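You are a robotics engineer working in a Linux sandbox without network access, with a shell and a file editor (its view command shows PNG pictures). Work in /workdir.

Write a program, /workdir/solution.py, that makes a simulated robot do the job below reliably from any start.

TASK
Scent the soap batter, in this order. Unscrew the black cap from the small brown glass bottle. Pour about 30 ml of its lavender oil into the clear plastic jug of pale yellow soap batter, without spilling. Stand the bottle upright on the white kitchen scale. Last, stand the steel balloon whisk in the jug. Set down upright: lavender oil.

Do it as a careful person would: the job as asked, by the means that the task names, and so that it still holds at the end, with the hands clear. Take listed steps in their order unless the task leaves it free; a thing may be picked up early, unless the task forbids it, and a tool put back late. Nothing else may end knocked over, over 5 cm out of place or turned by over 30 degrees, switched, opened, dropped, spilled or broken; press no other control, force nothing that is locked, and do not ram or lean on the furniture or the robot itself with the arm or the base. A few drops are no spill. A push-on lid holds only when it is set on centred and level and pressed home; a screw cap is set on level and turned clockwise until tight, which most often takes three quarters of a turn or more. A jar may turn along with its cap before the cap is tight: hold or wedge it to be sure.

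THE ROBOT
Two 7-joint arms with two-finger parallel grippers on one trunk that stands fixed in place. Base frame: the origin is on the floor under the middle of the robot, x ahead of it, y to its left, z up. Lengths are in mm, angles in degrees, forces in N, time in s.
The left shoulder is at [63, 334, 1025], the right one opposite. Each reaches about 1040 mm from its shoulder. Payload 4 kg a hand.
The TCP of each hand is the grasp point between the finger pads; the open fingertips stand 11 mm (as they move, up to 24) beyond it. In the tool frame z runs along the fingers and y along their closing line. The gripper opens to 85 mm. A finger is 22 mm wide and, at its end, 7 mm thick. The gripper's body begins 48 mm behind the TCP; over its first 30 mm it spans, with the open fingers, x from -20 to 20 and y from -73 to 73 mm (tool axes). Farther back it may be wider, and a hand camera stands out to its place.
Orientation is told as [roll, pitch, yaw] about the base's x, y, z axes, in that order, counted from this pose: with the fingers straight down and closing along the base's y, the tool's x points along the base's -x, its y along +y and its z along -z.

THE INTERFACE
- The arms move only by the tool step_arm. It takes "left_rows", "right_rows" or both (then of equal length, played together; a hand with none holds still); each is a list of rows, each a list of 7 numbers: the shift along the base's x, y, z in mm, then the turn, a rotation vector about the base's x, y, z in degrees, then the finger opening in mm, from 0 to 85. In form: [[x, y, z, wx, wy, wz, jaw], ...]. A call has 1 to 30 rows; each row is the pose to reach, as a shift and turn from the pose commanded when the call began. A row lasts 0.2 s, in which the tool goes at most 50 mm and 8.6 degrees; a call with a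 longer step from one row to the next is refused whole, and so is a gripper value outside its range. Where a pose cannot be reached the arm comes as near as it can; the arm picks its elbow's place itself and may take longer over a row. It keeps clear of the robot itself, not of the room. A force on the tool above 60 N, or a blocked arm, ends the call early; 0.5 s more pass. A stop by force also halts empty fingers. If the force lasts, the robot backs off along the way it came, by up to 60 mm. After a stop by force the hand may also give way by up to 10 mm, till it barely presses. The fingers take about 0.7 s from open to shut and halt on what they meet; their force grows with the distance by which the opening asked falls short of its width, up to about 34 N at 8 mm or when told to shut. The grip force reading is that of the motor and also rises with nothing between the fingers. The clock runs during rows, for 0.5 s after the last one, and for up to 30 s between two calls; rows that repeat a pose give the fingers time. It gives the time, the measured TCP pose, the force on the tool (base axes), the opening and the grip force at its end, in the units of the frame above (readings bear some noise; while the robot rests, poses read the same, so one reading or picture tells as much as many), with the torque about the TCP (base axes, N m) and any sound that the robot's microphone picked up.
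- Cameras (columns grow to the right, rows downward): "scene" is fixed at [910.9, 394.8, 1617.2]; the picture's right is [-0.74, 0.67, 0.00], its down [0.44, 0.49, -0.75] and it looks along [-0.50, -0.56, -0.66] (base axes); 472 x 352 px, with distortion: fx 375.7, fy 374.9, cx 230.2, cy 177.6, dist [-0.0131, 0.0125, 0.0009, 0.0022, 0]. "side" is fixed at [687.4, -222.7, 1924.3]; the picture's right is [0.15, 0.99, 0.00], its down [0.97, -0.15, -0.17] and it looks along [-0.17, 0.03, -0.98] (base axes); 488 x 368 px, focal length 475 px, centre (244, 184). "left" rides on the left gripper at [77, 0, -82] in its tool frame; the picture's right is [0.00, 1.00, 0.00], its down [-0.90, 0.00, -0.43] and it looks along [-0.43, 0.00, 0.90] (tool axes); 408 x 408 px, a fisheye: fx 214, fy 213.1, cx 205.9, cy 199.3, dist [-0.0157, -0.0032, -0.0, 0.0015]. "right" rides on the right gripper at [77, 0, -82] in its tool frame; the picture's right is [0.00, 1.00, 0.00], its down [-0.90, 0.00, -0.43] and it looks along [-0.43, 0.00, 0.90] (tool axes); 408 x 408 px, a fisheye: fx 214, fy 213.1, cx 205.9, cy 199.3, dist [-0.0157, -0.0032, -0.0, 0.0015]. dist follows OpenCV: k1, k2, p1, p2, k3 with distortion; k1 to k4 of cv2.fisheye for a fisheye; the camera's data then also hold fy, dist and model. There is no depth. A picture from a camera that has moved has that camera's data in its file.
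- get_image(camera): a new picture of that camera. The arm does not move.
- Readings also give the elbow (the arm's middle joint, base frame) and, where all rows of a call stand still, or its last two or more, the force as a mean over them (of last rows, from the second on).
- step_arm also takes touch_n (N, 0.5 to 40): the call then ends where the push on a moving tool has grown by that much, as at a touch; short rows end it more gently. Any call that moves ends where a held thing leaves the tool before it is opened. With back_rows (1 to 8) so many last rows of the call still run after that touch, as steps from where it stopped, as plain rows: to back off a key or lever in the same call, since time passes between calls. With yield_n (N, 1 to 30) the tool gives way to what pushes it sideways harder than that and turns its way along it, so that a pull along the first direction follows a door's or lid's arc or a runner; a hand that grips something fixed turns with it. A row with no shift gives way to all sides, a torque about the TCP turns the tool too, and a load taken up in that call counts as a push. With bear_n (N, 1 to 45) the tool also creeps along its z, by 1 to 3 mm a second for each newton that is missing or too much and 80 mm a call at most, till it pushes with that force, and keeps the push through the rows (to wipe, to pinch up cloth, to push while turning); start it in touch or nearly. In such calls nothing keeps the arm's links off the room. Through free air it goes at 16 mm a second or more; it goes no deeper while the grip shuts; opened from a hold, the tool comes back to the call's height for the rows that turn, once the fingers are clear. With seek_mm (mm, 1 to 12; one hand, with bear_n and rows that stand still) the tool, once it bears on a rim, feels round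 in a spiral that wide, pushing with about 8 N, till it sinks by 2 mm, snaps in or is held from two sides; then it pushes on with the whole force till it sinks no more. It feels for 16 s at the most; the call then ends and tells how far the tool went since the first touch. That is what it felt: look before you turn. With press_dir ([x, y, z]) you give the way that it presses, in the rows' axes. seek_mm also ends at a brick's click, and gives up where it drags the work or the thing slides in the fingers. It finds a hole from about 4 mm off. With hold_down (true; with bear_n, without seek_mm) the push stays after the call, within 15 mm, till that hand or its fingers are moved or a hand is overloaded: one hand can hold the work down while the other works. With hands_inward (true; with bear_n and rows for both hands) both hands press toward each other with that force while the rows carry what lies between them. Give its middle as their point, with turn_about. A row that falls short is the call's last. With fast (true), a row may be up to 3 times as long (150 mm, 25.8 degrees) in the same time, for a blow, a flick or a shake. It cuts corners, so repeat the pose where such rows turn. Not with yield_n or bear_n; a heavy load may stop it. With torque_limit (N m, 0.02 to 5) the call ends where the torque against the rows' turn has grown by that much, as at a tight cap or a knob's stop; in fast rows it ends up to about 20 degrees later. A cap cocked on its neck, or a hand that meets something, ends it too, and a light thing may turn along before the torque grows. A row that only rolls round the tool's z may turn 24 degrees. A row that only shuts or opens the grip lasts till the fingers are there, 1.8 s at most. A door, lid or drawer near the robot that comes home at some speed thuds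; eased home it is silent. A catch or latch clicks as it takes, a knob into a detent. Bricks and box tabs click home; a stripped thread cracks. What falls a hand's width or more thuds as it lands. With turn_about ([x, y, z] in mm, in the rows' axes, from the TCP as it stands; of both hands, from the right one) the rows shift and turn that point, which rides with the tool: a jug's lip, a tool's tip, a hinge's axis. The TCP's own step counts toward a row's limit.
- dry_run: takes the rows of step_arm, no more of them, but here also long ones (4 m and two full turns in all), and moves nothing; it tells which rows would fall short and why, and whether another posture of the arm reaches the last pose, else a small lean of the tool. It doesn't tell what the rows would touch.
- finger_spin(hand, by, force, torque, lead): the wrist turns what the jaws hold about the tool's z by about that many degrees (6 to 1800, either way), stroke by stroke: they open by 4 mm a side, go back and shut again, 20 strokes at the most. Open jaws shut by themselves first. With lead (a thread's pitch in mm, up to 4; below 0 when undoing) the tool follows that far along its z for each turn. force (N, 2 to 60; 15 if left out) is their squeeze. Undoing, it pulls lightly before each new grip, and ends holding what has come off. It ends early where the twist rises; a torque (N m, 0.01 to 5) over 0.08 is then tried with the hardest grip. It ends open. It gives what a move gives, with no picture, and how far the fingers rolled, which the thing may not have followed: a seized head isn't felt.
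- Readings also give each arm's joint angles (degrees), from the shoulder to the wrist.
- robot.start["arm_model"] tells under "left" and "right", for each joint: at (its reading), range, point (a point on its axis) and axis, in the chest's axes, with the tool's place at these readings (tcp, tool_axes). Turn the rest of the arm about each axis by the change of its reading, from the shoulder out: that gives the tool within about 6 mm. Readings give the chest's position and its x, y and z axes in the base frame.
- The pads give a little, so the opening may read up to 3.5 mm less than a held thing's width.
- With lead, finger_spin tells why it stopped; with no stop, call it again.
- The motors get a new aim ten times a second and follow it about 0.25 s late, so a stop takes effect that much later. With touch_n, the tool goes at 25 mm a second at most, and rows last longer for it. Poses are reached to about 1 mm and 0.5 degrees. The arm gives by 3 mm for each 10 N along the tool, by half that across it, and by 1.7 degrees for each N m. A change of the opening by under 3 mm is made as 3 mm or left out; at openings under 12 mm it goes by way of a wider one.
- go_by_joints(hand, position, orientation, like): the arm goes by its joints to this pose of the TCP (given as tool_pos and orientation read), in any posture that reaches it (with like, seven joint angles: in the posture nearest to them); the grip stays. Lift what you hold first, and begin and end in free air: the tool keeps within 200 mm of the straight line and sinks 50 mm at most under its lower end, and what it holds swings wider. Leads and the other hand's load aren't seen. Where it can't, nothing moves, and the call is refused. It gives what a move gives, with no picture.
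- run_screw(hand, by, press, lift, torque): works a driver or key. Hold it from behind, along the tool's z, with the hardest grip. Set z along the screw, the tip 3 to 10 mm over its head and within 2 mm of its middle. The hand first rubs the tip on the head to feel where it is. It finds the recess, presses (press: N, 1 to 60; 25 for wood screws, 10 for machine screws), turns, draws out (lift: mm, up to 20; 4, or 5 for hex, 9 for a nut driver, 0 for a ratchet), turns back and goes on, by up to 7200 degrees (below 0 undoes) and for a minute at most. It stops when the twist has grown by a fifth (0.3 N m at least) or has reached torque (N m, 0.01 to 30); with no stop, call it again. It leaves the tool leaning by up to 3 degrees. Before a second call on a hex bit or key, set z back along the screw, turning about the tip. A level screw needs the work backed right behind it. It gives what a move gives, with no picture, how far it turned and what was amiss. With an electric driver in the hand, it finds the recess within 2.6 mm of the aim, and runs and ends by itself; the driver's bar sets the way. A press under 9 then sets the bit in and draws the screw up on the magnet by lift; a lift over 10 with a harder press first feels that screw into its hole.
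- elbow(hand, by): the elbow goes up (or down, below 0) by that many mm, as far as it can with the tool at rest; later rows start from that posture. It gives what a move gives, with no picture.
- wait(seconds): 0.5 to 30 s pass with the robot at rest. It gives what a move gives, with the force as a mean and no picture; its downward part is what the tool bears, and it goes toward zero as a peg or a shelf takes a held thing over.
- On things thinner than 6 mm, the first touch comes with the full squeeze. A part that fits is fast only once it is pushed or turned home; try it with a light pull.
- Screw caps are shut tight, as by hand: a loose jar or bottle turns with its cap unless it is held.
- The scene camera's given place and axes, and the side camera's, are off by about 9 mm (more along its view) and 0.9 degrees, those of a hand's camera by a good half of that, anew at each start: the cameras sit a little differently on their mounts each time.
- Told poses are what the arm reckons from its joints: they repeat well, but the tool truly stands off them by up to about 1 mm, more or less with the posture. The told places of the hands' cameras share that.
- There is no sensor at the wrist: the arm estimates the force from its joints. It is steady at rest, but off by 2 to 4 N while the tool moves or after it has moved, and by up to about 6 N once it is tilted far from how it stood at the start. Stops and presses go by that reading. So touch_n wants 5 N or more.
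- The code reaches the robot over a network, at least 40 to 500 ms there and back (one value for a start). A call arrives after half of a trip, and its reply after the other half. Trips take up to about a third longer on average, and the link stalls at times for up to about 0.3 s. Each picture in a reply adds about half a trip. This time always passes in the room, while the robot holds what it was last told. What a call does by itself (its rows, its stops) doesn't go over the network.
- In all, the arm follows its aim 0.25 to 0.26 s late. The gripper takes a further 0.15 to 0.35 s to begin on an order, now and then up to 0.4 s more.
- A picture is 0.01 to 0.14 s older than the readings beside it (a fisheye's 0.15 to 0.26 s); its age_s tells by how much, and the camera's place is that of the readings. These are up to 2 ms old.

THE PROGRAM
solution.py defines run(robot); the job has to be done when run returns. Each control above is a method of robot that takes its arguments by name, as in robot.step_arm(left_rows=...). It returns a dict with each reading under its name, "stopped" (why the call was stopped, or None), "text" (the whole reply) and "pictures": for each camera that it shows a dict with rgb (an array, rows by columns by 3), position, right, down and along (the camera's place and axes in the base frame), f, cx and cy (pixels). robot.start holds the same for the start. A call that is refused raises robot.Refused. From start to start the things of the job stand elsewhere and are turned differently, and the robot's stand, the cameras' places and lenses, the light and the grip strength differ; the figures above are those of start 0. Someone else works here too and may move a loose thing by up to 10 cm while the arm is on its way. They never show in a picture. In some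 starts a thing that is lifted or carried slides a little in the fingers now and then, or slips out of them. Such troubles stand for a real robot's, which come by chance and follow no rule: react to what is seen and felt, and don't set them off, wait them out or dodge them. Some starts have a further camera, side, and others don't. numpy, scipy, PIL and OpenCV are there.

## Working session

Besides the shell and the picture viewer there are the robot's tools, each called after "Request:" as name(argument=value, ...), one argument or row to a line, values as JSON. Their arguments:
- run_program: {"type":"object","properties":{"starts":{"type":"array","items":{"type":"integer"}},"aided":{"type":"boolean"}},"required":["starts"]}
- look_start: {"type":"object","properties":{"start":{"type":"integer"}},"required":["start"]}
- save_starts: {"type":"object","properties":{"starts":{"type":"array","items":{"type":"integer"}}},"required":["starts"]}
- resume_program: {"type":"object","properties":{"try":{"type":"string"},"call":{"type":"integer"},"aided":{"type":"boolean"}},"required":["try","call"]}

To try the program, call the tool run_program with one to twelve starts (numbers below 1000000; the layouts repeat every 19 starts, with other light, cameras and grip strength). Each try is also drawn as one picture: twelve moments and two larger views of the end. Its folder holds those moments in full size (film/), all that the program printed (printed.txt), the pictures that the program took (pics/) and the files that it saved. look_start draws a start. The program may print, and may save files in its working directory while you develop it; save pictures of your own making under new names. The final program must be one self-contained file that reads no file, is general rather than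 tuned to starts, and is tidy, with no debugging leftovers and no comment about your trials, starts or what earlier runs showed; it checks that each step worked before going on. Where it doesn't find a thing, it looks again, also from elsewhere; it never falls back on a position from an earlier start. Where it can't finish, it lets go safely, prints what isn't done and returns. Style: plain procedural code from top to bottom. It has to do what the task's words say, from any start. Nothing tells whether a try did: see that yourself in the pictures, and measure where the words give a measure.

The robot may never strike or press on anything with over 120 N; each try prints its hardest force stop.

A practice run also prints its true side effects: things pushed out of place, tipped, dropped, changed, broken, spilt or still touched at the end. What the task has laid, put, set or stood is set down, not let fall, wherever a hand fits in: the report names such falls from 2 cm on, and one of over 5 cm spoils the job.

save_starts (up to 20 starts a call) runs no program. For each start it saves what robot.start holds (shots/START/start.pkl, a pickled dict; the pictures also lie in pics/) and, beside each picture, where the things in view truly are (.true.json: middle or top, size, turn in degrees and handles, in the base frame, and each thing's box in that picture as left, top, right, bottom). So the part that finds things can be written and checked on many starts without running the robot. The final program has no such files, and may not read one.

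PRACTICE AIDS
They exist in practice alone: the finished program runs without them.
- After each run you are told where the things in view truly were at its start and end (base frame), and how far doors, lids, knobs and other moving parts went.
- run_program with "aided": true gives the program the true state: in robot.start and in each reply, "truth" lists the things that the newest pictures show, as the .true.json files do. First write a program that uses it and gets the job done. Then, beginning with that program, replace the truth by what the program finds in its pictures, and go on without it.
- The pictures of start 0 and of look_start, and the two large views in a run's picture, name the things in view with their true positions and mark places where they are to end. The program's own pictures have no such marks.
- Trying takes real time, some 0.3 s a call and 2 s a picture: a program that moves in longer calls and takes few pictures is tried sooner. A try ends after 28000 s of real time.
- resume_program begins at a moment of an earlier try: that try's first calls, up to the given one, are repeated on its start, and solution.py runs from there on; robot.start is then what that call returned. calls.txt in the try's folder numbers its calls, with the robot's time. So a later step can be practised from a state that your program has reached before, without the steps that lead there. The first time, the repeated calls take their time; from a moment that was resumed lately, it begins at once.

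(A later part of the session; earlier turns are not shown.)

```bash
cd /workdir && cat dev/p3_job.py
```

```text
# ---------------------------------------------------------------- the bottle

GRIP_DIP, GRIP_HEIGHT = 25.0, 40.0
# The held bottle in the left tool's frame.
BOTTLE_AXIS = facing(0.0, GRIP_DIP).T @ UP
BOTTLE_FOOT = np.array([0.0, 0.0, 6.0]) - GRIP_HEIGHT * BOTTLE_AXIS
BOTTLE_MOUTH = BOTTLE_FOOT + BOTTLE_HEIGHT * BOTTLE_AXIS
LEFT_AZIMUTHS = np.arange(-150.0, 41.0, 10.0)
LEFT_COSTS = 0.15 * angle_apart(LEFT_AZIMUTHS, -70.0)


def bottle_pose(foot, azimuth):
    """The left tool's pose when it holds the bottle upright with its foot at this place."""
    return pose_at(foot, facing(azimuth, GRIP_DIP), BOTTLE_FOOT)


def lifted(pose):
    """The left tool's pose with the upright bottle raised over the jug's rim."""
    return shifted(pose, (TABLE + JUG_HEIGHT + 28.0 - placed(pose, BOTTLE_FOOT)[2]) * UP)


def approach(grip):
    """Poses over, before and at a grip from the side."""
    before = shifted(grip, -65.0 * grip[:3, 2])
    return [shifted(before, 120.0 * UP), before, shifted(grip, -30.0 * grip[:3, 2]), grip]


def check_bottle_held(st):
    if not holds(st, "left", 2 * BOTTLE_RADIUS):
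        raise RuntimeError("the bottle is not firmly in the hand")


def grip_bottle(st):
    """Take the bottle round its body with the left hand, looking again at each stage of the way."""
    if holds(st, "left", 2 * BOTTLE_RADIUS):
        return
    find(st, "left", "bottle")
    paths = [approach(bottle_pose(st["things"]["bottle"]["place"], azimuth)) for azimuth in LEFT_AZIMUTHS]
    choices, pours = [], pour_paths(st)
    for cost, number, posture in plan(st, "left", paths, LEFT_COSTS, 70.0, seeds=24, ignore=("bottle",)):
        ranked = rank_carries(st, paths[number][-1], posture, pours, np.zeros(len(pours)), 40.0)
        if ranked:
            choices.append((cost + ranked[0][0], number, posture))
    if not choices:
        raise RuntimeError("the bottle cannot be gripped so that it can be poured from")
    _, number, posture = min(choices)
    set_jaw(st, "left", 70.0)
    travel(st, "left", paths[number][0], posture)
    for stage, leeway in ((1, 20.0), (3, 12.0), (3, 8.0)):
        st["things"]["bottle"] = see_again(st, "left", "bottle", leeway)
        move(st, "left", [approach(bottle_pose(st["things"]["bottle"]["place"], LEFT_AZIMUTHS[number]))[stage]], mm=18.0)
    set_jaw(st, "left", 46.0)
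    set_jaw(st, "left", 0.0)
    check_bottle_held(st)


def rank_carries(st, start, posture, paths, costs, jaw):
    routes = [[blend(lifted(start), path[0], share) for share in (0.0, 0.25, 0.5, 0.75)] + path for path in paths]
    return plan(st, "left", routes, costs, jaw, posture, ignore=("bottle",))


def carry_bottle(st, paths, costs, jaw):
    """Lift the bottle and carry it upright to the head of the handiest path. Returns that path's number."""
    high = lifted(st["aim"]["left"])
    ranked = rank_carries(st, high, joints(st, "left"), paths, costs, jaw)
    if not ranked:
        raise RuntimeError("the bottle cannot be carried to where it has to go")
    number = ranked[0][1]
    move(st, "left", [high], mm=15.0, ease=True)
    check_bottle_held(st)
    st["trail"]["left"] += [high, paths[number][0]]
    move(st, "left", [paths[number][0]], degrees=4.0, ease=True)
    check_bottle_held(st)
    return number


def bring_bottle_over(st, spots, costs):
    """Carry the bottle to a little over the handiest of these spots."""
    downs = [bottle_pose(spot, azimuth) for spot in spots for azimuth in LEFT_AZIMUTHS]
    paths = [[lifted(down)] + approach(down)[::-1] for down in downs]
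    number = carry_bottle(st, paths, np.add.outer(costs, LEFT_COSTS).ravel(), 70.0)
    move(st, "left", [shifted(downs[number], 25.0 * UP)], ease=True)


def set_bottle_down(st):
    foot = placed(st["aim"]["left"], BOTTLE_FOOT) - 25.0 * UP
    if not lower_until_touch(st, "left", 36.0):
        raise RuntimeError("the bottle met nothing to stand on")
    check_bottle_held(st)
    st["things"]["bottle"] = {"place": foot, "azimuth": 0.0}
    st["trail"]["left"] = []


# ---------------------------------------------------------------- the cap

CAP_POINT = np.array([0.0, 0.0, 8.0])
CAP_STROKE, CAP_LEAD = 60.0, 3.5


def cap_pose(st, twist, rise):
    """The right tool's pose on the cap of the held bottle, with its camera away from the left hand."""
    left = tool(st, "left")
    top = placed(np.linalg.inv(left), st["things"]["bottle"]["place"] + (CAP_TOP + rise) * UP)
    midway = placed(left, top * [1.0, 0.0, 1.0])  # the fingers have centred the bottle between them
    return pose_at(midway, facing(azimuth_of(left[:3, 2]) + twist, 90.0), CAP_POINT)


def way_to_cap(st):
    over = cap_pose(st, 0.0, 35.0)
    aside = 30.0 * heading(azimuth_of(st["shoulders"]["right"] - over[:3, 3])) + 30.0 * over[:3, 0]
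    return [shifted(over, 75.0 * UP + aside), over, cap_pose(st, -CAP_STROKE / 2, 0.0), cap_pose(st, CAP_STROKE / 2, 0.0)]


def move_bottle_to_free_spot(st):
    """Stand the bottle, still held, where both hands have room."""
    go_to_one_of(st, "right", [pose_at([400.0, y, TABLE + 350.0], facing(0.0, 62.0)) for y in (-250.0, -400.0)])
    view = look(st, "right")
    park(st, "right")
    spots = grid([480.0, -120.0, TABLE], [100.0, 150.0, 0.0], [50.0, 50.0, 1.0])
    spots = spots[gap_to_things(st, spots) > 70.0]
    bring_bottle_over(st, spots, [60.0 * unevenness(view, grid(spot, [30.0, 30.0, 0.0], [5.0, 5.0, 1.0])) for spot in spots])
    set_bottle_down(st)


def reach_cap(st):
    for _ in range(3):
        st["things"]["bottle"] = see_again(st, "left", "bottle", 10.0)
        path = way_to_cap(st)
        ranked = plan(st, "right", [path], [0.0], 30.0, seeds=60, ignore=("bottle",), hands_meet=True)
        if ranked:
            set_jaw(st, "right", 46.0)
            travel(st, "right", path[0], ranked[0][2])
            return move(st, "right", [path[1]], mm=20.0)
        move_bottle_to_free_spot(st)
    raise RuntimeError("the cap cannot be reached")


def turn_cap_off(st):
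    """Turn the cap in short strokes, which keep the hands apart, until a light pull lifts it."""
    for stroke in range(18):
        rise = min(stroke * CAP_STROKE / 360.0, 1.0) * CAP_LEAD
        move(st, "right", [cap_pose(st, -CAP_STROKE / 2, rise)], mm=10.0, degrees=8.0)
        set_jaw(st, "right", 0.0)
        if holds(st, "right", 2 * NECK_RADIUS):  # the bare neck: the cap is off already
            return set_jaw(st, "right", 40.0)
        if not holds(st, "right", 2 * CAP_RADIUS):
            raise RuntimeError("the fingers did not close on the cap")
        turned = cap_pose(st, CAP_STROKE / 2, rise + CAP_STROKE / 360.0 * CAP_LEAD)
        move(st, "right", [turned], degrees=8.0)
        if (stroke + 1) * CAP_STROKE >= 360.0:
            if not step(st, "right", [shifted(turned, 9.0 * UP)], mm=2.0, touch_n=8) and holds(st, "right", 2 * CAP_RADIUS):
                move(st, "right", [shifted(turned, 22.0 * UP)], mm=8.0)
                if holds(st, "right", 2 * CAP_RADIUS):
                    return check_bottle_held(st)
                raise RuntimeError("the fingers slid off the cap")
            move(st, "right", [turned], mm=3.0)
        set_jaw(st, "right", 40.0)
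    raise RuntimeError("the cap did not come off")


def put_cap_down(st):
    """Set the cap on a bare spot of the table near the bottle."""
    view, start, bottle = look(st, "right"), st["aim"]["right"], st["things"]["bottle"]["place"]
    ahead = azimuth_of(start[:3, 0])
    spots, paths, costs = [], [], []
    for swerve, distance, twist in itertools.product(range(-105, 106, 15), (90.0, 120.0, 160.0, 210.0), (-45.0, 0.0, 45.0)):
        spot = bottle + distance * heading(ahead + swerve)
        down = pose_at(spot + CAP_HEIGHT * UP, facing(ahead + twist, 90.0), CAP_POINT)
        if spot[0] > 320.0:
            spots.append(spot)
            paths.append([shifted(down, share * (start[2, 3] - down[2, 3]) * UP) for share in (1.0, 0.5, 0.0)])
            costs.append(0.05 * distance + 0.05 * abs(twist) + 0.4 * max(80.0 - gap_to_things(st, spot), 0.0)
                         + 100.0 * unevenness(view, grid(spot, [30.0, 30.0, 0.0], [5.0, 5.0, 1.0])))
    ranked = plan(st, "right", paths, costs, 45.0, joints(st, "right"))
    if not ranked:
        raise RuntimeError("there is no free spot for the cap")
    over, _, down = paths[ranked[0][1]]
    move(st, "right", [over, shifted(down, 16.0 * UP)], mm=20.0)
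    lower_until_touch(st, "right", 22.0)
    set_jaw(st, "right", 45.0)
    st["things"]["cap"] = {"place": spots[ranked[0][1]], "azimuth": 0.0}
    rise_clear(st, "right")


def unscrew_cap(st):
    grip_bottle(st)
    reach_cap(st)
    turn_cap_off(st)
    move(st, "right", way_to_cap(st)[1::-1], mm=15.0)
    if st["jaw"]["right"] == 0:
        put_cap_down(st)


# ---------------------------------------------------------------- pouring

POUR_ML = 30.0
ML_PER_DEGREE = 1.68  # what a bottle of this size gives for each further degree once the oil runs
FIRST_TILT, LAST_TILT, TILT_STEP = 48.0, 104.0, 2.0
LIP_HEIGHT = JUG_HEIGHT + 66.0
POUR_WAYS = list(itertools.product(LEFT_AZIMUTHS, (1.0, -1.0)))


def pour_pose(jug, azimuth, side, tilt):
    """The left tool's pose with the bottle tilted toward one finger and its lip over the batter.

    Tilted that way, the bottle keeps its slope even if it pivots between the pads.
    """
    way = heading(azimuth + side * 84.0)
    upright = facing(azimuth, GRIP_DIP)
    lip = BOTTLE_MOUTH + NECK_RADIUS * upright.T @ way
    height = LIP_HEIGHT + 47.0 * max(1.0 - (tilt / 64.0) ** 2, 0.0)
    return pose_at(jug - 8.0 * way - 6.0 * heading(azimuth) + height * UP, turn(tilt * np.cross(UP, way)) @ upright, lip)


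def pour_paths(st):
    return [[pour_pose(st["things"]["jug"]["place"], *way, tilt) for tilt in np.linspace(0.0, LAST_TILT, 7)] for way in POUR_WAYS]


def oil_falls(st):
    """From -1 for no to 1 for yes: whether something flickers under the bottle's mouth between two pictures."""
    views = [look(st, "left"), look(st, "left")]
    shades = [cv2.GaussianBlur(np.log(view["rgb"].mean(2) + 20.0), (0, 0), 1.0) for view in views]
    change = shades[0] - shades[1]
    change = np.abs(change - cv2.GaussianBlur(change, (0, 0), 6.0))
    edges = np.minimum(*[cv2.morphologyEx(shade, cv2.MORPH_GRADIENT, np.ones((3, 3))) for shade in shades])
    grain = np.median(change[np.isfinite(views[0]["light"])])
    view = dict(views[0], flicker=change / (grain + 0.05 * edges))
    under_mouth = grid(placed(tool(st, "left"), BOTTLE_MOUTH) - 62.0 * UP, [15.0, 15.0, 38.0], [1.5, 1.5, 1.0])
    return float(np.clip(np.log2(np.nanmax(sample(view, "flicker", under_mouth)) / 30.0), -1.0, 1.0))


def poured_ml(st):
    """The oil is taken to run since the step from which on the pictures speak most for it."""
    return np.cumsum([0.0] + st["flow"][::-1]).argmax() * TILT_STEP * ML_PER_DEGREE


def pour_oil(st):
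    """Tilt the bottle over the jug step by step, and measure the oil by the tilt added since it began to run."""
    grip_bottle(st)
    find(st, "right", "jug")
    for _ in range(3):
        park(st, "right")
        way = POUR_WAYS[carry_bottle(st, pour_paths(st), np.zeros(len(POUR_WAYS)), 40.0)]
        jug, tilt = st["things"]["jug"]["place"], FIRST_TILT
        move(st, "left", [pour_pose(jug, *way, less) for less in np.linspace(0.0, tilt, 7)], degrees=4.0)
        try:
            if not is_in_place(st, "right", "jug"):
                continue
            while poured_ml(st) < POUR_ML:
                tilt += TILT_STEP
                if tilt > LAST_TILT:
                    raise RuntimeError("too little oil was seen to run")
                move(st, "left", [pour_pose(jug, *way, tilt)], degrees=1.0)
                check_bottle_held(st)
                if tilt > FIRST_TILT + TILT_STEP * len(st["flow"]):
                    st["flow"].append(oil_falls(st))
            return rest(st, 4.0)
        finally:
            step(st, "left", [pour_pose(jug, *way, less) for less in np.linspace(tilt, 0.0, 13)[1:]], degrees=4.0)
    raise RuntimeError("the jug does not stay in its place")


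def stand_bottle_on_scale(st):
    if not holds(st, "left", 2 * BOTTLE_RADIUS):
        find(st, "left", "scale")
        grip_bottle(st)
    for _ in range(3):
        park(st, "right")
        scale = st["things"]["scale"]
        pan = scale["place"] + PAN_OFFSET * heading(scale["azimuth"]) + SCALE_HEIGHT * UP
        bring_bottle_over(st, [pan], [0.0])
        if is_in_place(st, "right", "scale"):
            break
    else:
        raise RuntimeError("the scale does not stay in its place")
    set_bottle_down(st)
    set_jaw(st, "left", 44.0)
    set_jaw(st, "left", 70.0)
    move(st, "left", approach(st["aim"]["left"])[1::-1], mm=15.0)
    find(st, "left", "bottle")
    if np.linalg.norm(st["things"]["bottle"]["place"] - pan) > 50.0:
        raise RuntimeError("the bottle does not stand on the scale")


# ---------------------------------------------------------------- the whisk

WHISK_JAW, WHISK_LEAN = 34.0, 26.0


def whisk_frame(whisk):
    """Pose of the lying whisk: the origin in the middle of its balloon, x toward the handle, z down."""
    axes = facing(whisk["azimuth"] + 180.0, 90.0 + WHISK_SLOPE)
    return pose_at(whisk["place"] + (WHISK_LENGTH / 2 - BALLOON_RADIUS) * heading(whisk["azimuth"]) + BALLOON_RADIUS * UP, axes)


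def whisk_grip(whisk, along, pitch, roll):
    """A grip on the handle with the fingertips just over the table, and its bite: how far they pass the axis."""
    frame = whisk_frame(whisk)
    axes = frame[:3, :3] @ turn([roll, 0.0, 0.0]) @ turn([0.0, -pitch, 0.0])
    point = placed(frame, [along, 0.0, 0.0])
    corners = np.array([[x, y, 0.0] for x in (-11.0, 11.0) for y in (-WHISK_JAW / 2 - 7.0, WHISK_JAW / 2 + 7.0)])
    bite = (point[2] + (corners @ axes[2]).min() - TABLE - 1.5) / -axes[2, 2] + 1.0
    return pose_at(point, axes, [0.0, 0.0, 23.5 - bite]), bite


def descent(st, grip):
    """Poses over, before and at a grip from above."""
    before = shifted(grip, -45.0 * grip[:3, 2])
    inward = heading(azimuth_of(st["shoulders"]["right"] - grip[:3, 3]))
    return [shifted(before, (TABLE + 200.0 - before[2, 3]) * UP + 30.0 * inward), before, grip]


def rank_whisk_grips(st, alongs, pitches, least_bite):
    """(cost, style, posture) of each grip of these styles that the right arm can make, best first."""
    whisk = st["things"]["whisk"]
    styles = itertools.product(alongs, pitches, (-27.0, -20.0, -12.0, -6.0, 0.0, 6.0, 12.0, 20.0, 27.0))
    styles = [style for style in styles if whisk_grip(whisk, *style)[1] > least_bite]
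    grips = [whisk_grip(whisk, *style) for style in styles]
    ranked = plan(st, "right", [descent(st, grip) for grip, _ in grips], [-6.0 * bite for _, bite in grips],
                  WHISK_JAW, ignore=("whisk",))
    return [(cost, styles[number], posture) for cost, number, posture in ranked]


def check_whisk_held(st):
    if not holds(st, "right", 2 * HANDLE_RADIUS):
        raise RuntimeError("the whisk is not firmly in the hand")


def grip_whisk(st, style, posture):
    """Take the whisk by its handle with the right hand, looking again at each stage of the way."""
    travel(st, "right", descent(st, whisk_grip(st["things"]["whisk"], *style)[0])[0], posture)
    st["things"]["whisk"] = see_again(st, "right", "whisk", 20.0)
    move(st, "right", [descent(st, whisk_grip(st["things"]["whisk"], *style)[0])[1]])
    st["things"]["whisk"] = see_again(st, "right", "whisk", 12.0)
    set_jaw(st, "right", WHISK_JAW)
    move(st, "right", descent(st, whisk_grip(st["things"]["whisk"], *style)[0])[1:], mm=10.0)
    set_jaw(st, "right", 0.0)
    check_whisk_held(st)


def nearer_lies(st, view):
    """Free places and azimuths to which the whisk can be drawn over the table, and their costs."""
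    whisk, shoulder = st["things"]["whisk"], st["shoulders"]["right"]
    frame, spine = whisk_frame(whisk), np.arange(-20.0, 181.0, 10.0)[:, None] * heading(0.0)
    lies, costs = [], []
    for swerve, distance, twist in itertools.product(range(-90, 91, 30), (10.0, 50.0, 100.0, 150.0, 200.0), range(-90, 91, 30)):
        balloon = frame[:3, 3] - BALLOON_RADIUS * UP + distance * heading(azimuth_of(shoulder - whisk["place"]) + swerve)
        azimuth = whisk["azimuth"] + twist
        lie = {"place": balloon - (WHISK_LENGTH / 2 - BALLOON_RADIUS) * heading(azimuth), "azimuth": azimuth}
        swept = np.array([placed(blend(frame, whisk_frame(lie), share), spine) for share in (0.3, 0.65, 1.0)])
        gap = gap_to_things(st, swept, ignore=("whisk",)).min()
        uncovered = swept[gap_to_things(st, swept) > 15.0]
        if gap > 35.0 and len(uncovered):
            lies.append(lie)
            costs.append(0.4 * max(np.hypot(*(swept[-1, -5] - shoulder)[:2]) - 660.0, 0.0) + 0.03 * (distance + abs(twist))
                         + 0.5 * max(80.0 - gap, 0.0) + 20.0 * unevenness(view, uncovered))
    return lies, costs


def lay_whisk_nearer(st):
    """Take a whisk that lies too far off for a firm grip by the fingertips, and lay it down nearer."""
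    lies, costs = nearer_lies(st, look(st, "right"))
    for _, style, posture in rank_whisk_grips(st, (112.0,), range(-35, 46, 10), 2.0):
        grip = whisk_grip(st["things"]["whisk"], *style)[0]
        paths = [[blend(grip, whisk_grip(lie, *style)[0], share) for share in (0.0, 0.35, 0.7, 1.0)] for lie in lies]
        ranked = plan(st, "right", paths, costs, WHISK_JAW, posture, ignore=("whisk",))
        if ranked:
            break
    else:
        raise RuntimeError("the whisk cannot be reached")
    grip_whisk(st, style, posture)
    down = shifted(paths[ranked[0][1]][-1], UP)
    move(st, "right", [shifted(st["aim"]["right"], 10.0 * UP), shifted(down, 10.0 * UP), down], mm=12.0, degrees=4.0, ease=True)
    st["things"]["whisk"] = lies[ranked[0][1]]
    set_jaw(st, "right", WHISK_JAW)
    move(st, "right", descent(st, down)[1:2], mm=15.0)
    rise_clear(st, "right")


def ways_into_jug(st, grip, start):
    """Paths that carry the whisk so gripped to the jug and stand it on the rim away from the spout; and their costs.

    Each ends with the poses over the jug, in it, and drawn back.
    """
    jug = st["things"]["jug"]
    on_whisk = np.linalg.inv(whisk_frame(st["things"]["whisk"])) @ grip
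    begin = start @ np.linalg.inv(on_whisk)
    unroll = np.degrees(np.arctan2(on_whisk[1, 2], on_whisk[2, 2]))
    paths, costs = [], []
    for off_handle, spin in itertools.product(range(-100, 101, 25), range(-90, 91, 30)):
        lean = jug["azimuth"] + off_handle
        axes = facing(lean, WHISK_LEAN) @ turn([spin + unroll, 0.0, 0.0])
        stands = pose_at(jug["place"] - 7.0 * heading(lean) + (BALLOON_RADIUS + 1.0) * UP, axes)
        down = stands @ on_whisk
        short = (azimuth_of(axes[:, 1]) - azimuth_of(begin[:3, 1]) + 180.0) % 360.0 - 180.0
        for yaw in (short, short - np.copysign(360.0, short)):
            unturned = pose_at(stands[:3, 3] + (JUG_HEIGHT + 30.0) * UP, turn(-yaw * UP) @ axes)
            frames = [(blend(begin, unturned, share), turn(share * yaw * UP)) for share in np.linspace(0.0, 1.0, 11)]
            carry = [pose_at(frame[:3, 3], swing @ frame[:3, :3]) @ on_whisk for frame, swing in frames]
            paths.append(carry + [down, shifted(down, 25.0 * UP - 70.0 * down[:3, 2])])
            costs.append(0.08 * abs(off_handle) + 0.1 * abs(spin))
    return paths, costs


def choose_whisk_grip(st):
    """The style and posture of the best firm grip from which the whisk can be stood in the jug, or None."""
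    choices = []
    for cost, style, posture in rank_whisk_grips(st, (138.0, 150.0), range(-10, 31, 10), 6.5)[:8]:
        grip = whisk_grip(st["things"]["whisk"], *style)[0]
        ranked = plan(st, "right", *ways_into_jug(st, grip, descent(st, grip)[0]), WHISK_JAW, posture, ignore=("whisk",))
        if ranked:
            choices.append((cost + ranked[0][0], style, posture))
    return min(choices, key=lambda choice: choice[0])[1:] if choices else None


def stand_whisk_in_jug(st):
    find(st, "right", "jug")
    for _ in range(3):
        find(st, "right", "whisk")
        choice = choose_whisk_grip(st)
        if choice:
            break
        lay_whisk_nearer(st)
    else:
        raise RuntimeError("the whisk cannot be gripped firmly")
    grip_whisk(st, *choice)
    grip = st["aim"]["right"]
    move(st, "right", descent(st, grip)[1::-1], mm=15.0)
    for _ in range(3):
        check_whisk_held(st)
        paths, costs = ways_into_jug(st, grip, st["aim"]["right"])
        ranked = plan(st, "right", paths, costs, WHISK_JAW, joints(st, "right"), ignore=("whisk",))
        if not ranked:
            raise RuntimeError("the jug cannot be reached with the whisk")
        *carry, down, away = paths[ranked[0][1]]
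        st["trail"]["right"] += carry
        if not step(st, "right", carry) and is_in_place(st, "left", "jug"):
            break
        park(st, "left")
    else:
        raise RuntimeError("the whisk could not be brought over the jug")
    move(st, "right", [shifted(down, 30.0 * UP)], mm=15.0)
    st["trail"]["right"] = []
    lower_until_touch(st, "right", 40.0)
    set_jaw(st, "right", 26.0)
    set_jaw(st, "right", 60.0)
    st["tallest"] = WHISK_LENGTH
    move(st, "right", [away], mm=12.0)
    stands = any(standing_whisk_score(look(st, hand), st["things"]["jug"]) > 0.4 for hand in ("right", "left"))
    rise_clear(st, "right")
    if not stands:
        raise RuntimeError("the whisk is not seen standing in the jug")


# ---------------------------------------------------------------- the job

def let_go(st, hand):
    """Take what the hand holds back along its trail, set it down, and draw the open hand clear."""
    st["aim"][hand] = tool(st, hand)
    trail = st["trail"][hand]
    if st["jaw"][hand] == 0 and opening(st, hand) > 5.0:
        if trail:
            here = np.argmin([np.linalg.norm(pose[:3, 3] - st["aim"][hand][:3, 3]) for pose in trail])
            step(st, hand, trail[here::-1], degrees=4.0)
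        lower_until_touch(st, hand, st["aim"][hand][2, 3] - TABLE)
    st["trail"][hand] = []
    set_jaw(st, hand, max(st["jaw"][hand], {"left": 70.0, "right": 46.0}[hand]))
    if st["aim"][hand][2, 3] < TABLE + st["tallest"] + 50.0:
        step(st, hand, [shifted(st["aim"][hand], -65.0 * st["aim"][hand][:3, 2])], mm=12.0)
        rise_clear(st, hand)


def new_state(robot):
    start = robot.start
    st = {"robot": robot, "now": dict(start), "arms": start["arm_model"], "random": np.random.default_rng(0),
          "chest": pose_at(start["chest position"], np.transpose(start["chest axes"])),
          "things": {}, "tallest": JUG_HEIGHT, "mounts": {}, "white": {}, "flow": []}
    st["aim"] = {hand: tool(st, hand) for hand in OTHER}
    st["jaw"] = {hand: 85.0 for hand in OTHER}
    st["trail"] = {hand: [] for hand in OTHER}
    st["shoulders"] = {hand: placed(st["chest"], st["arms"][hand]["point"][1]) for hand in OTHER}
    return st


def run(robot):
    st = new_state(robot)
    steps = [("find the things", survey), ("unscrew the cap", unscrew_cap), ("pour the oil", pour_oil),
             ("stand the bottle on the scale", stand_bottle_on_scale), ("stand the whisk in the jug", stand_whisk_in_jug)]
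    for number, (name, action) in enumerate(steps):
        for _ in range(5):
            try:
                action(st)
                break
            except (RuntimeError, robot.Refused) as trouble:
                print("Trouble in '%s': %s" % (name, trouble))
                let_go(st, "right")
                let_go(st, "left")
        else:
            print("Not done:", "; ".join(name for name, _ in steps[number:]))
            return
    print("Done, with about %.0f ml of oil poured." % poured_ml(st))
```

```bash
cd /workdir && cat dev/p8_weigh.py dev/p9_log.py dev/m2.py dev/ev.py dev/v4.py dev/ed.py; ls runs/014_start36 runs/014_start36/*/ | head -150; cat runs/014_start36/printed.txt
```

```text
_pour = pour_oil
def pour_oil(st):
    if not st.get("weighed"):
        stand_bottle_on_scale(st); st["weighed"] = True
    _pour(st)




import pickle, sys, time, traceback
_run = run
class _Spy:
    def __init__(s, robot):
        s.r, s.start, s.Refused, s.pics, s.now, s.last, s.log = robot, robot.start, robot.Refused, [], dict(robot.start), {}, open('log.txt', 'w')
    def __getattr__(s, name):
        def call(**kw):
            tag = '/'.join(f.name for f in traceback.extract_stack()[:-1] if f.filename.endswith('solution.py') and f.name not in ('run', '<listcomp>', 'g', '<genexpr>'))
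            try: r = getattr(s.r, name)(**kw)
            except s.Refused as e:
                print('REFUSED', tag, e); print('REFUSED', tag, e, kw, file=s.log); raise
            if name == 'get_image':
                state = {k: v for k, v in s.now.items() if k not in ('pictures', 'text', 'truth', 'arm_model')}
                s.pics.append(dict(r['pictures'][kw['camera']], cam=kw['camera'], tag=tag, truth=r.get('truth'), state=state))
                print('  pic', len(s.pics) - 1, kw['camera'], tag, file=s.log)
                for t in r.get('truth') or []:
                    if any(k in t['name'] for k in ('lavender', 'jug', 'whisk', 'pan')):
                        v = (t.get('centre', t.get('top')), t['yaw'], t.get('tilt'))
                        if s.last.get(t['name']) != v: print('      truth', t['name'], v, file=s.log)
                        s.last[t['name']] = v
            else:
                s.now.update(r); h = kw.get('hand', 'right' if 'right_rows' in kw else 'left')
                extra = [l for l in r['text'].split('\n') if not l.startswith(('left', 'right', 'chest', 'time'))]
                if h + '_tool_pos' in r: print(r.get('time'), tag, h, r[h + '_tool_pos'], r[h + '_orientation'], 'F', r[h + '_force'], 'w', r[h + '_gripper_width'], 'q', [round(a) for a in r[h + '_joint angles']], extra or '', file=s.log)
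                if extra and 'as much as was asked' not in extra[0]: print('NOTE', r.get('time'), tag, extra)
            s.log.flush()
            return r
        return call
_ST = []
def _wrap(name, show):
    f = globals()[name]
    def g(*a, **k):
        r = f(*a, **k)
        if name == 'new_state': _ST.append(r)
        else: print('    =', name, show(r, *a), file=_ST[0]['robot'].log)
        return r
    globals()[name] = g
_wrap('new_state', None)
_wrap('best_match', lambda r, st, v, n, near, reach, *a: (n, reach, r[0] and (r[0]['place'].round(1).tolist(), round(float(r[0]['azimuth']))), round(float(r[1]), 2)))
_wrap('oil_falls', lambda r, st: (round(r, 2), round(float(np.degrees(np.arccos((tool(st, 'left')[:3, :3] @ BOTTLE_AXIS)[2]))), 1)))
_wrap('standing_whisk_score', lambda r, *a: round(float(r), 2))
_wrap('calibrate', lambda r, *a: r)
_wrap('grip_whisk', lambda r, st, style, q: style)
def run(robot):
    spy = _Spy(robot)
    try: _run(spy)
    finally:
        pickle.dump(spy.pics, open('pics.pkl', 'wb')); pickle.dump(robot.start, open('start.pkl', 'wb'))
        st = _ST[0]; pickle.dump((st['mounts'], st['white']), open('cal.pkl', 'wb')); pickle.dump(st['things'], open('things.pkl', 'wb'))
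        print('flow', ' '.join('%.0f' % (9 * x) for x in st['flow']), 'to', FIRST_TILT + TILT_STEP * len(st['flow']))
from data import *
from mont import mont
ims=[]
for x in runs(sys.argv[1]):
    P=[p for p in pics(x) if re.search(sys.argv[2],p['tag'])]; ims+=[p['rgb'] for p in eval('P['+sys.argv[3]+']')]
mont(ims,'a.png',int(sys.argv[4]) if len(sys.argv)>4 else 4,float(sys.argv[5]) if len(sys.argv)>5 else .9,eval(sys.argv[6]) if len(sys.argv)>6 else None)
from data import *
import time,os
exec(open('/workdir/dev/p1_base.py').read()); exec(open('/workdir/dev/p2_see.py').read())
from mont import mont
np.set_printoptions(precision=1,suppress=True,linewidth=220)
def state(r,P=None,cal=((2,'left'),(46,'right'))):
    start=startof(r); P=P or pics(r)
    st={"now":dict(start),"arms":start["arm_model"],"things":{},"capped":True,"mounts":{},"white":{},"chest":pose_at(start["chest position"],np.transpose(start["chest axes"]))}
    st["shoulders"]={h:placed(st["chest"],st["arms"][h]["point"][1]) for h in OTHER}
    f=r+'/cal.pkl'
    if os.path.exists(f): st['mounts'],st['white']=pickle.load(open(f,'rb'))
    else:
        for i,h in cal:
            if i>=len(P): i=5
            st['now']=P[i]['state']; calibrate(st,h,P[i])
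        pickle.dump((st['mounts'],st['white']),open(f,'wb'))
    return st
def viewof(st,p):
    st['now']=p['state']; return develop(st,p,p['cam'])
def true_thing(T,n):
    t=T[n]; p=np.array(t.get('centre',t.get('top'))); p[2]=TABLE; a=t['yaw']
    if n=='scale': a+=90; p-=18*heading(a)
    if n=='jug': p+=5*heading(a)
    return p,a
def mark(v,pts,im=None,col=(255,0,0)):
    im=v['rgb'].copy() if im is None else im
    for r,c in pixels_of(v,placed(np.linalg.inv(v['pose']),pts)).T: cv2.circle(im,(int(round(c)),int(round(r))),1,col,-1)
    return im
from ev import *
exec(open('p3_job.py').read())
W={1:108,5:107,21:106,23:106,25:107,26:108,28:105,29:104,30:105,31:107,32:105,33:106,34:107}
ims=[]
def flicker(a,b):
    ga,gb=(np.log(v['rgb'].mean(2).astype(np.float32)+20) for v in (a,b))
    d=ga-gb
    d=cv2.GaussianBlur(d,(0,0),1.0); d-=cv2.medianBlur(cv2.GaussianBlur(d,(0,0),6),5)
    s=[cv2.GaussianBlur(g,(0,0),1.0) for g in (ga,gb)]
    e=np.minimum(*[cv2.morphologyEx(g,cv2.MORPH_GRADIENT,np.ones((3,3))) for g in s])
    n=np.median(np.abs(d)[np.isfinite(a['light'])])
    return np.abs(d)/(n+K*e),n
K=float(sys.argv[1])
for s in sorted(W,key=W.get):
    r=runs(f'01[12]_start{s}')[0];P=pics(r); st=state(r,P); o=[];o2=[]
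    for i in range(15,41,2):
        a,b=viewof(st,P[i]),viewof(st,P[i+1])
        d,n=flicker(a,b)
        a['d']=d
        mouth=placed(tool(st,'left'),BOTTLE_MOUTH)
        pts=grid(mouth-60*UP,[15,15,42],[1.5,1.5,1.])
        x=sample(a,'d',pts); x=x[np.isfinite(x)]
        o.append(f'{np.max(x):5.1f}')
        if s in eval(sys.argv[2]) and i>=29: ims.append(np.vstack([a['rgb'][130:280,170:],mark(a,grid(mouth-60*UP,[15,15,40],[15,15,40]),np.repeat(np.clip(d*15,0,255).astype(np.uint8)[...,None],3,2))[130:280,170:]]))
    print(f'{s:2d}',W[s],*o,f'{n:.4f}', round(bottle_tilt(st),1))
mont(ims,'a.png',6,1.1)
class F:
    def __init__(s,f): s.f=f; s.s=open(f).read()
    def rep(s,a,b):
        assert s.s.count(a)==1,(a,s.s.count(a)); s.s=s.s.replace(a,b); open(s.f,'w').write(s.s)
    def between(s,a,b,new):
        i=s.s.index(a); j=s.s.index(b,i); s.s=s.s[:i]+new+s.s[j:]; open(s.f,'w').write(s.s)
p1,p2,p3=F('p1_base.py'),F('p2_see.py'),F('p3_job.py')
runs/014_start36:
cal.pkl
calls.txt
film
film.png
log.txt
pics
pics.pkl
printed.txt
solution.py
start.pkl
things.pkl

runs/014_start36/film/:
00_0s.png
01_36s.png
02_61s.png
03_83s.png
04_108s.png
05_136s.png
06_173s.png
07_222s.png
08_281s.png
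09_349s.png
10_437s.png
11_529s.png

runs/014_start36/pics/:
000_left.json
000_left.png
000_right.json
000_right.png
000_scene.json
000_scene.png
000_side.json
000_side.png
005_left.json
005_left.png
010_right.json
010_right.png
016_left.json
016_left.png
020_left.json
020_left.png
028_right.json
028_right.png
032_right.json
032_right.png
036_right.json
036_right.png
040_right.json
040_right.png
048_left.json
048_left.png
052_left.json
052_left.png
060_left.json
060_left.png
062_left.json
062_left.png
065_left.json
065_left.png
069_left.json
069_left.png
108_right.json
108_right.png
125_right.json
125_right.png
143_left.json
143_left.png
146_left.json
146_left.png
151_left.json
151_left.png
153_left.json
153_left.png
155_left.json
155_left.png
165_right.json
165_right.png
183_left.json
183_left.png
186_left.json
186_left.png
190_left.json
190_left.png
192_left.json
192_left.png
195_left.json
195_left.png
205_right.json
205_right.png
221_left.json
221_left.png
225_left.json
225_left.png
229_left.json
229_left.png
231_left.json
231_left.png
233_left.json
233_left.png
243_right.json
243_right.png
261_left.json
261_left.png
264_left.json
264_left.png
268_left.json
268_left.png
270_left.json
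270_left.png
272_left.json
272_left.png
283_right.json
283_right.png
Trouble in 'pour the oil': the scale is not seen where it was
Trouble in 'pour the oil': the scale is not seen where it was
Trouble in 'pour the oil': the scale is not seen where it was
Trouble in 'pour the oil': the scale is not seen where it was
Trouble in 'pour the oil': the scale is not seen where it was
Not done: pour the oil; stand the bottle on the scale; stand the whisk in the jug
flow  to 48.0
```

```bash
cd /workdir/dev && cat data.py mont.py; grep -n "= best_match\|truth\| pic " ../runs/014_start36/log.txt | head -80; python3 m2.py '014_start36' 'is_in_place' ':4' 2 1.6
```

```text
import pickle,sys,glob,re
import numpy as np
from scipy.spatial.transform import Rotation
NAMES={"lavender oil bottle":"bottle","plastic funnel jug":"jug","kitchen scale pan":"scale","large balloon whisk":"whisk","lavender oil bottle cap":"cap"}
def runs(*pats): return sorted(sum([glob.glob('/workdir/runs/'+a) for a in pats],[]))
def pics(r): return pickle.load(open(f'{r}/pics.pkl','rb'))
def startof(r): return pickle.load(open(f'{r}/start.pkl','rb'))
def tl(state,hand):
    P=np.eye(4);P[:3,:3]=Rotation.from_euler('xyz',state[hand+'_orientation'],degrees=True).as_matrix()@np.diag([-1.,1,-1]);P[:3,3]=state[hand+'_tool_pos'];return P
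def tr(p): return {NAMES[t['name']]:t for t in p.get('truth') or [] if t['name'] in NAMES}
import sys
from PIL import Image
def mont(files,out,cols=4,scale=1,crop=None):
    ims=[Image.open(f) if isinstance(f,str) else Image.fromarray(f) for f in files]
    if crop: ims=[i.crop(crop) for i in ims]
    ims=[i.resize((int(i.width*scale),int(i.height*scale)),Image.BICUBIC) for i in ims]
    W=max(i.width for i in ims);H=max(i.height for i in ims)
    o=Image.new('RGB',(W*cols,H*((len(ims)+cols-1)//cols)))
    for j,i in enumerate(ims): o.paste(i,((j%cols)*W,(j//cols)*H))
    o.save(out)
if __name__=='__main__':
    mont(sys.argv[4:],sys.argv[1],int(sys.argv[2]),float(sys.argv[3]))
4:  pic 0 left survey
5:      truth lavender oil bottle ([524.0, -97.0, 842.0], 132.0, 0)
6:      truth plastic funnel jug ([459.0, -334.0, 860.0], -20.0, 0)
7:      truth kitchen scale pan ([498.0, 130.0, 818.0], -90.0, None)
8:      truth large balloon whisk ([679.0, -112.0, 817.0], -19.0, 5)
9:      truth lavender oil bottle cap ([524.0, -97.0, 880.0], 132.0, 0)
14:  pic 1 right survey
20:  pic 2 left survey/find/look
21:    = best_match ('scale', 520.0, ([483.8, 133.0, 800.0], 1), 0.92)
24:  pic 3 left survey/find/look_closely/look
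25:    = best_match ('scale', 140.0, ([481.3, 133.2, 800.0], 2), 0.87)
31:  pic 4 right survey/find/look
32:    = best_match ('jug', 520.0, ([467.8, -336.2, 800.0], 340), 0.6)
35:  pic 5 right survey/find/look_closely/look
36:    = best_match ('jug', 140.0, ([466.2, -338.8, 800.0], 339), 0.67)
39:  pic 6 right survey/find/look
40:    = best_match ('whisk', 520.0, ([684.8, -121.8, 800.0], 342), 0.38)
43:  pic 7 right survey/find/look_closely/look
44:    = best_match ('whisk', 140.0, ([678.0, -111.6, 800.0], 340), 0.43)
50:  pic 8 left unscrew_cap/grip_bottle/find/look
51:    = best_match ('bottle', 520.0, ([526.2, -93.5, 800.0], 0), 0.92)
54:  pic 9 left unscrew_cap/grip_bottle/find/look_closely/look
55:    = best_match ('bottle', 140.0, ([525.5, -97.5, 800.0], 0), 0.8)
61:  pic 10 left unscrew_cap/grip_bottle/see_again/look
62:    = best_match ('bottle', 32.0, ([526.0, -97.0, 800.0], 0), 0.88)
64:  pic 11 left unscrew_cap/grip_bottle/see_again/look
65:    = best_match ('bottle', 24.0, ([525.3, -97.5, 800.0], 0), 0.77)
67:  pic 12 left unscrew_cap/grip_bottle/see_again/look
68:    = best_match ('bottle', 20.0, ([524.5, -97.6, 800.0], 0), 0.69)
72:  pic 13 left unscrew_cap/reach_cap/see_again/look
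73:      truth lavender oil bottle ([525.0, -98.0, 842.0], 132.0, 0)
74:      truth lavender oil bottle cap ([525.0, -98.0, 880.0], 132.0, 0)
75:    = best_match ('bottle', 22.0, ([525.0, -98.3, 800.0], 0), 0.5)
106:  pic 14 right unscrew_cap/put_cap_down/look
107:      truth lavender oil bottle cap ([527.0, -116.0, 990.0], 101.0, 1)
121:  pic 15 right pour_oil/stand_bottle_on_scale/is_in_place/see_again/look
122:      truth lavender oil bottle ([500.0, 133.0, 885.0], 172.0, 0)
123:      truth lavender oil bottle cap ([686.0, -232.0, 808.0], 101.0, 0)
124:    = best_match ('scale', 142.0, ([544.6, 302.9, 800.0], 17), 0.17)
139:  pic 16 left pour_oil/stand_bottle_on_scale/find/look_closely/look
140:      truth lavender oil bottle ([524.0, -97.0, 842.0], 132.0, 0)
141:    = best_match ('scale', 140.0, ([482.8, 132.0, 800.0], 0), 0.86)
144:  pic 17 left pour_oil/stand_bottle_on_scale/grip_bottle/find/look_closely/look
145:    = best_match ('bottle', 140.0, ([527.0, -97.8, 800.0], 0), 0.73)
149:  pic 18 left pour_oil/stand_bottle_on_scale/grip_bottle/see_again/look
150:    = best_match ('bottle', 32.0, ([527.5, -96.8, 800.0], 0), 0.82)
152:  pic 19 left pour_oil/stand_bottle_on_scale/grip_bottle/see_again/look
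153:    = best_match ('bottle', 24.0, ([526.1, -97.3, 800.0], 0), 0.63)
155:  pic 20 left pour_oil/stand_bottle_on_scale/grip_bottle/see_again/look
156:    = best_match ('bottle', 20.0, ([526.0, -97.8, 800.0], 0), 0.74)
165:  pic 21 right pour_oil/stand_bottle_on_scale/is_in_place/see_again/look
166:      truth lavender oil bottle ([499.0, 131.0, 886.0], 172.0, 0)
167:    = best_match ('scale', 142.0, ([547.0, 299.9, 800.0], 16), 0.2)
182:  pic 22 left pour_oil/stand_bottle_on_scale/find/look_closely/look
183:      truth lavender oil bottle ([524.0, -97.0, 842.0], 132.0, 0)
184:    = best_match ('scale', 140.0, ([482.6, 132.3, 800.0], 0), 0.88)
187:  pic 23 left pour_oil/stand_bottle_on_scale/grip_bottle/find/look_closely/look
188:    = best_match ('bottle', 140.0, ([526.5, -95.8, 800.0], 0), 0.75)
192:  pic 24 left pour_oil/stand_bottle_on_scale/grip_bottle/see_again/look
193:    = best_match ('bottle', 32.0, ([527.0, -96.6, 800.0], 0), 0.82)
195:  pic 25 left pour_oil/stand_bottle_on_scale/grip_bottle/see_again/look
196:    = best_match ('bottle', 24.0, ([526.0, -97.3, 800.0], 0), 0.61)
198:  pic 26 left pour_oil/stand_bottle_on_scale/grip_bottle/see_again/look
199:    = best_match ('bottle', 20.0, ([525.6, -97.7, 800.0], 0), 0.73)
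208:  pic 27 right pour_oil/stand_bottle_on_scale/is_in_place/see_again/look
209:      truth lavender oil bottle ([499.0, 132.0, 886.0], 162.0, 0)
210:    = best_match ('scale', 142.0, ([546.9, 301.2, 800.0], 16), 0.17)
225:  pic 28 left pour_oil/stand_bottle_on_scale/find/look_closely/look
226:      truth lavender oil bottle ([523.0, -98.0, 842.0], 131.0, 0)
227:    = best_match ('scale', 140.0, ([482.8, 132.0, 800.0], 0), 0.89)
230:  pic 29 left pour_oil/stand_bottle_on_scale/grip_bottle/find/look_closely/look
231:    = best_match ('bottle', 140.0, ([526.3, -96.4, 800.0], 0), 0.75)
235:  pic 30 left pour_oil/stand_bottle_on_scale/grip_bottle/see_again/look
236:    = best_match ('bottle', 32.0, ([527.0, -97.3, 800.0], 0), 0.8)
238:  pic 31 left pour_oil/stand_bottle_on_scale/grip_bottle/see_again/look
239:    = best_match ('bottle', 24.0, ([525.4, -97.5, 800.0], 0), 0.6)
241:  pic 32 left pour_oil/stand_bottle_on_scale/grip_bottle/see_again/look
242:    = best_match ('bottle', 20.0, ([525.2, -98.0, 800.0], 0), 0.73)
251:  pic 33 right pour_oil/stand_bottle_on_scale/is_in_place/see_again/look
252:      truth lavender oil bottle ([500.0, 131.0, 886.0], 161.0, 0)
```

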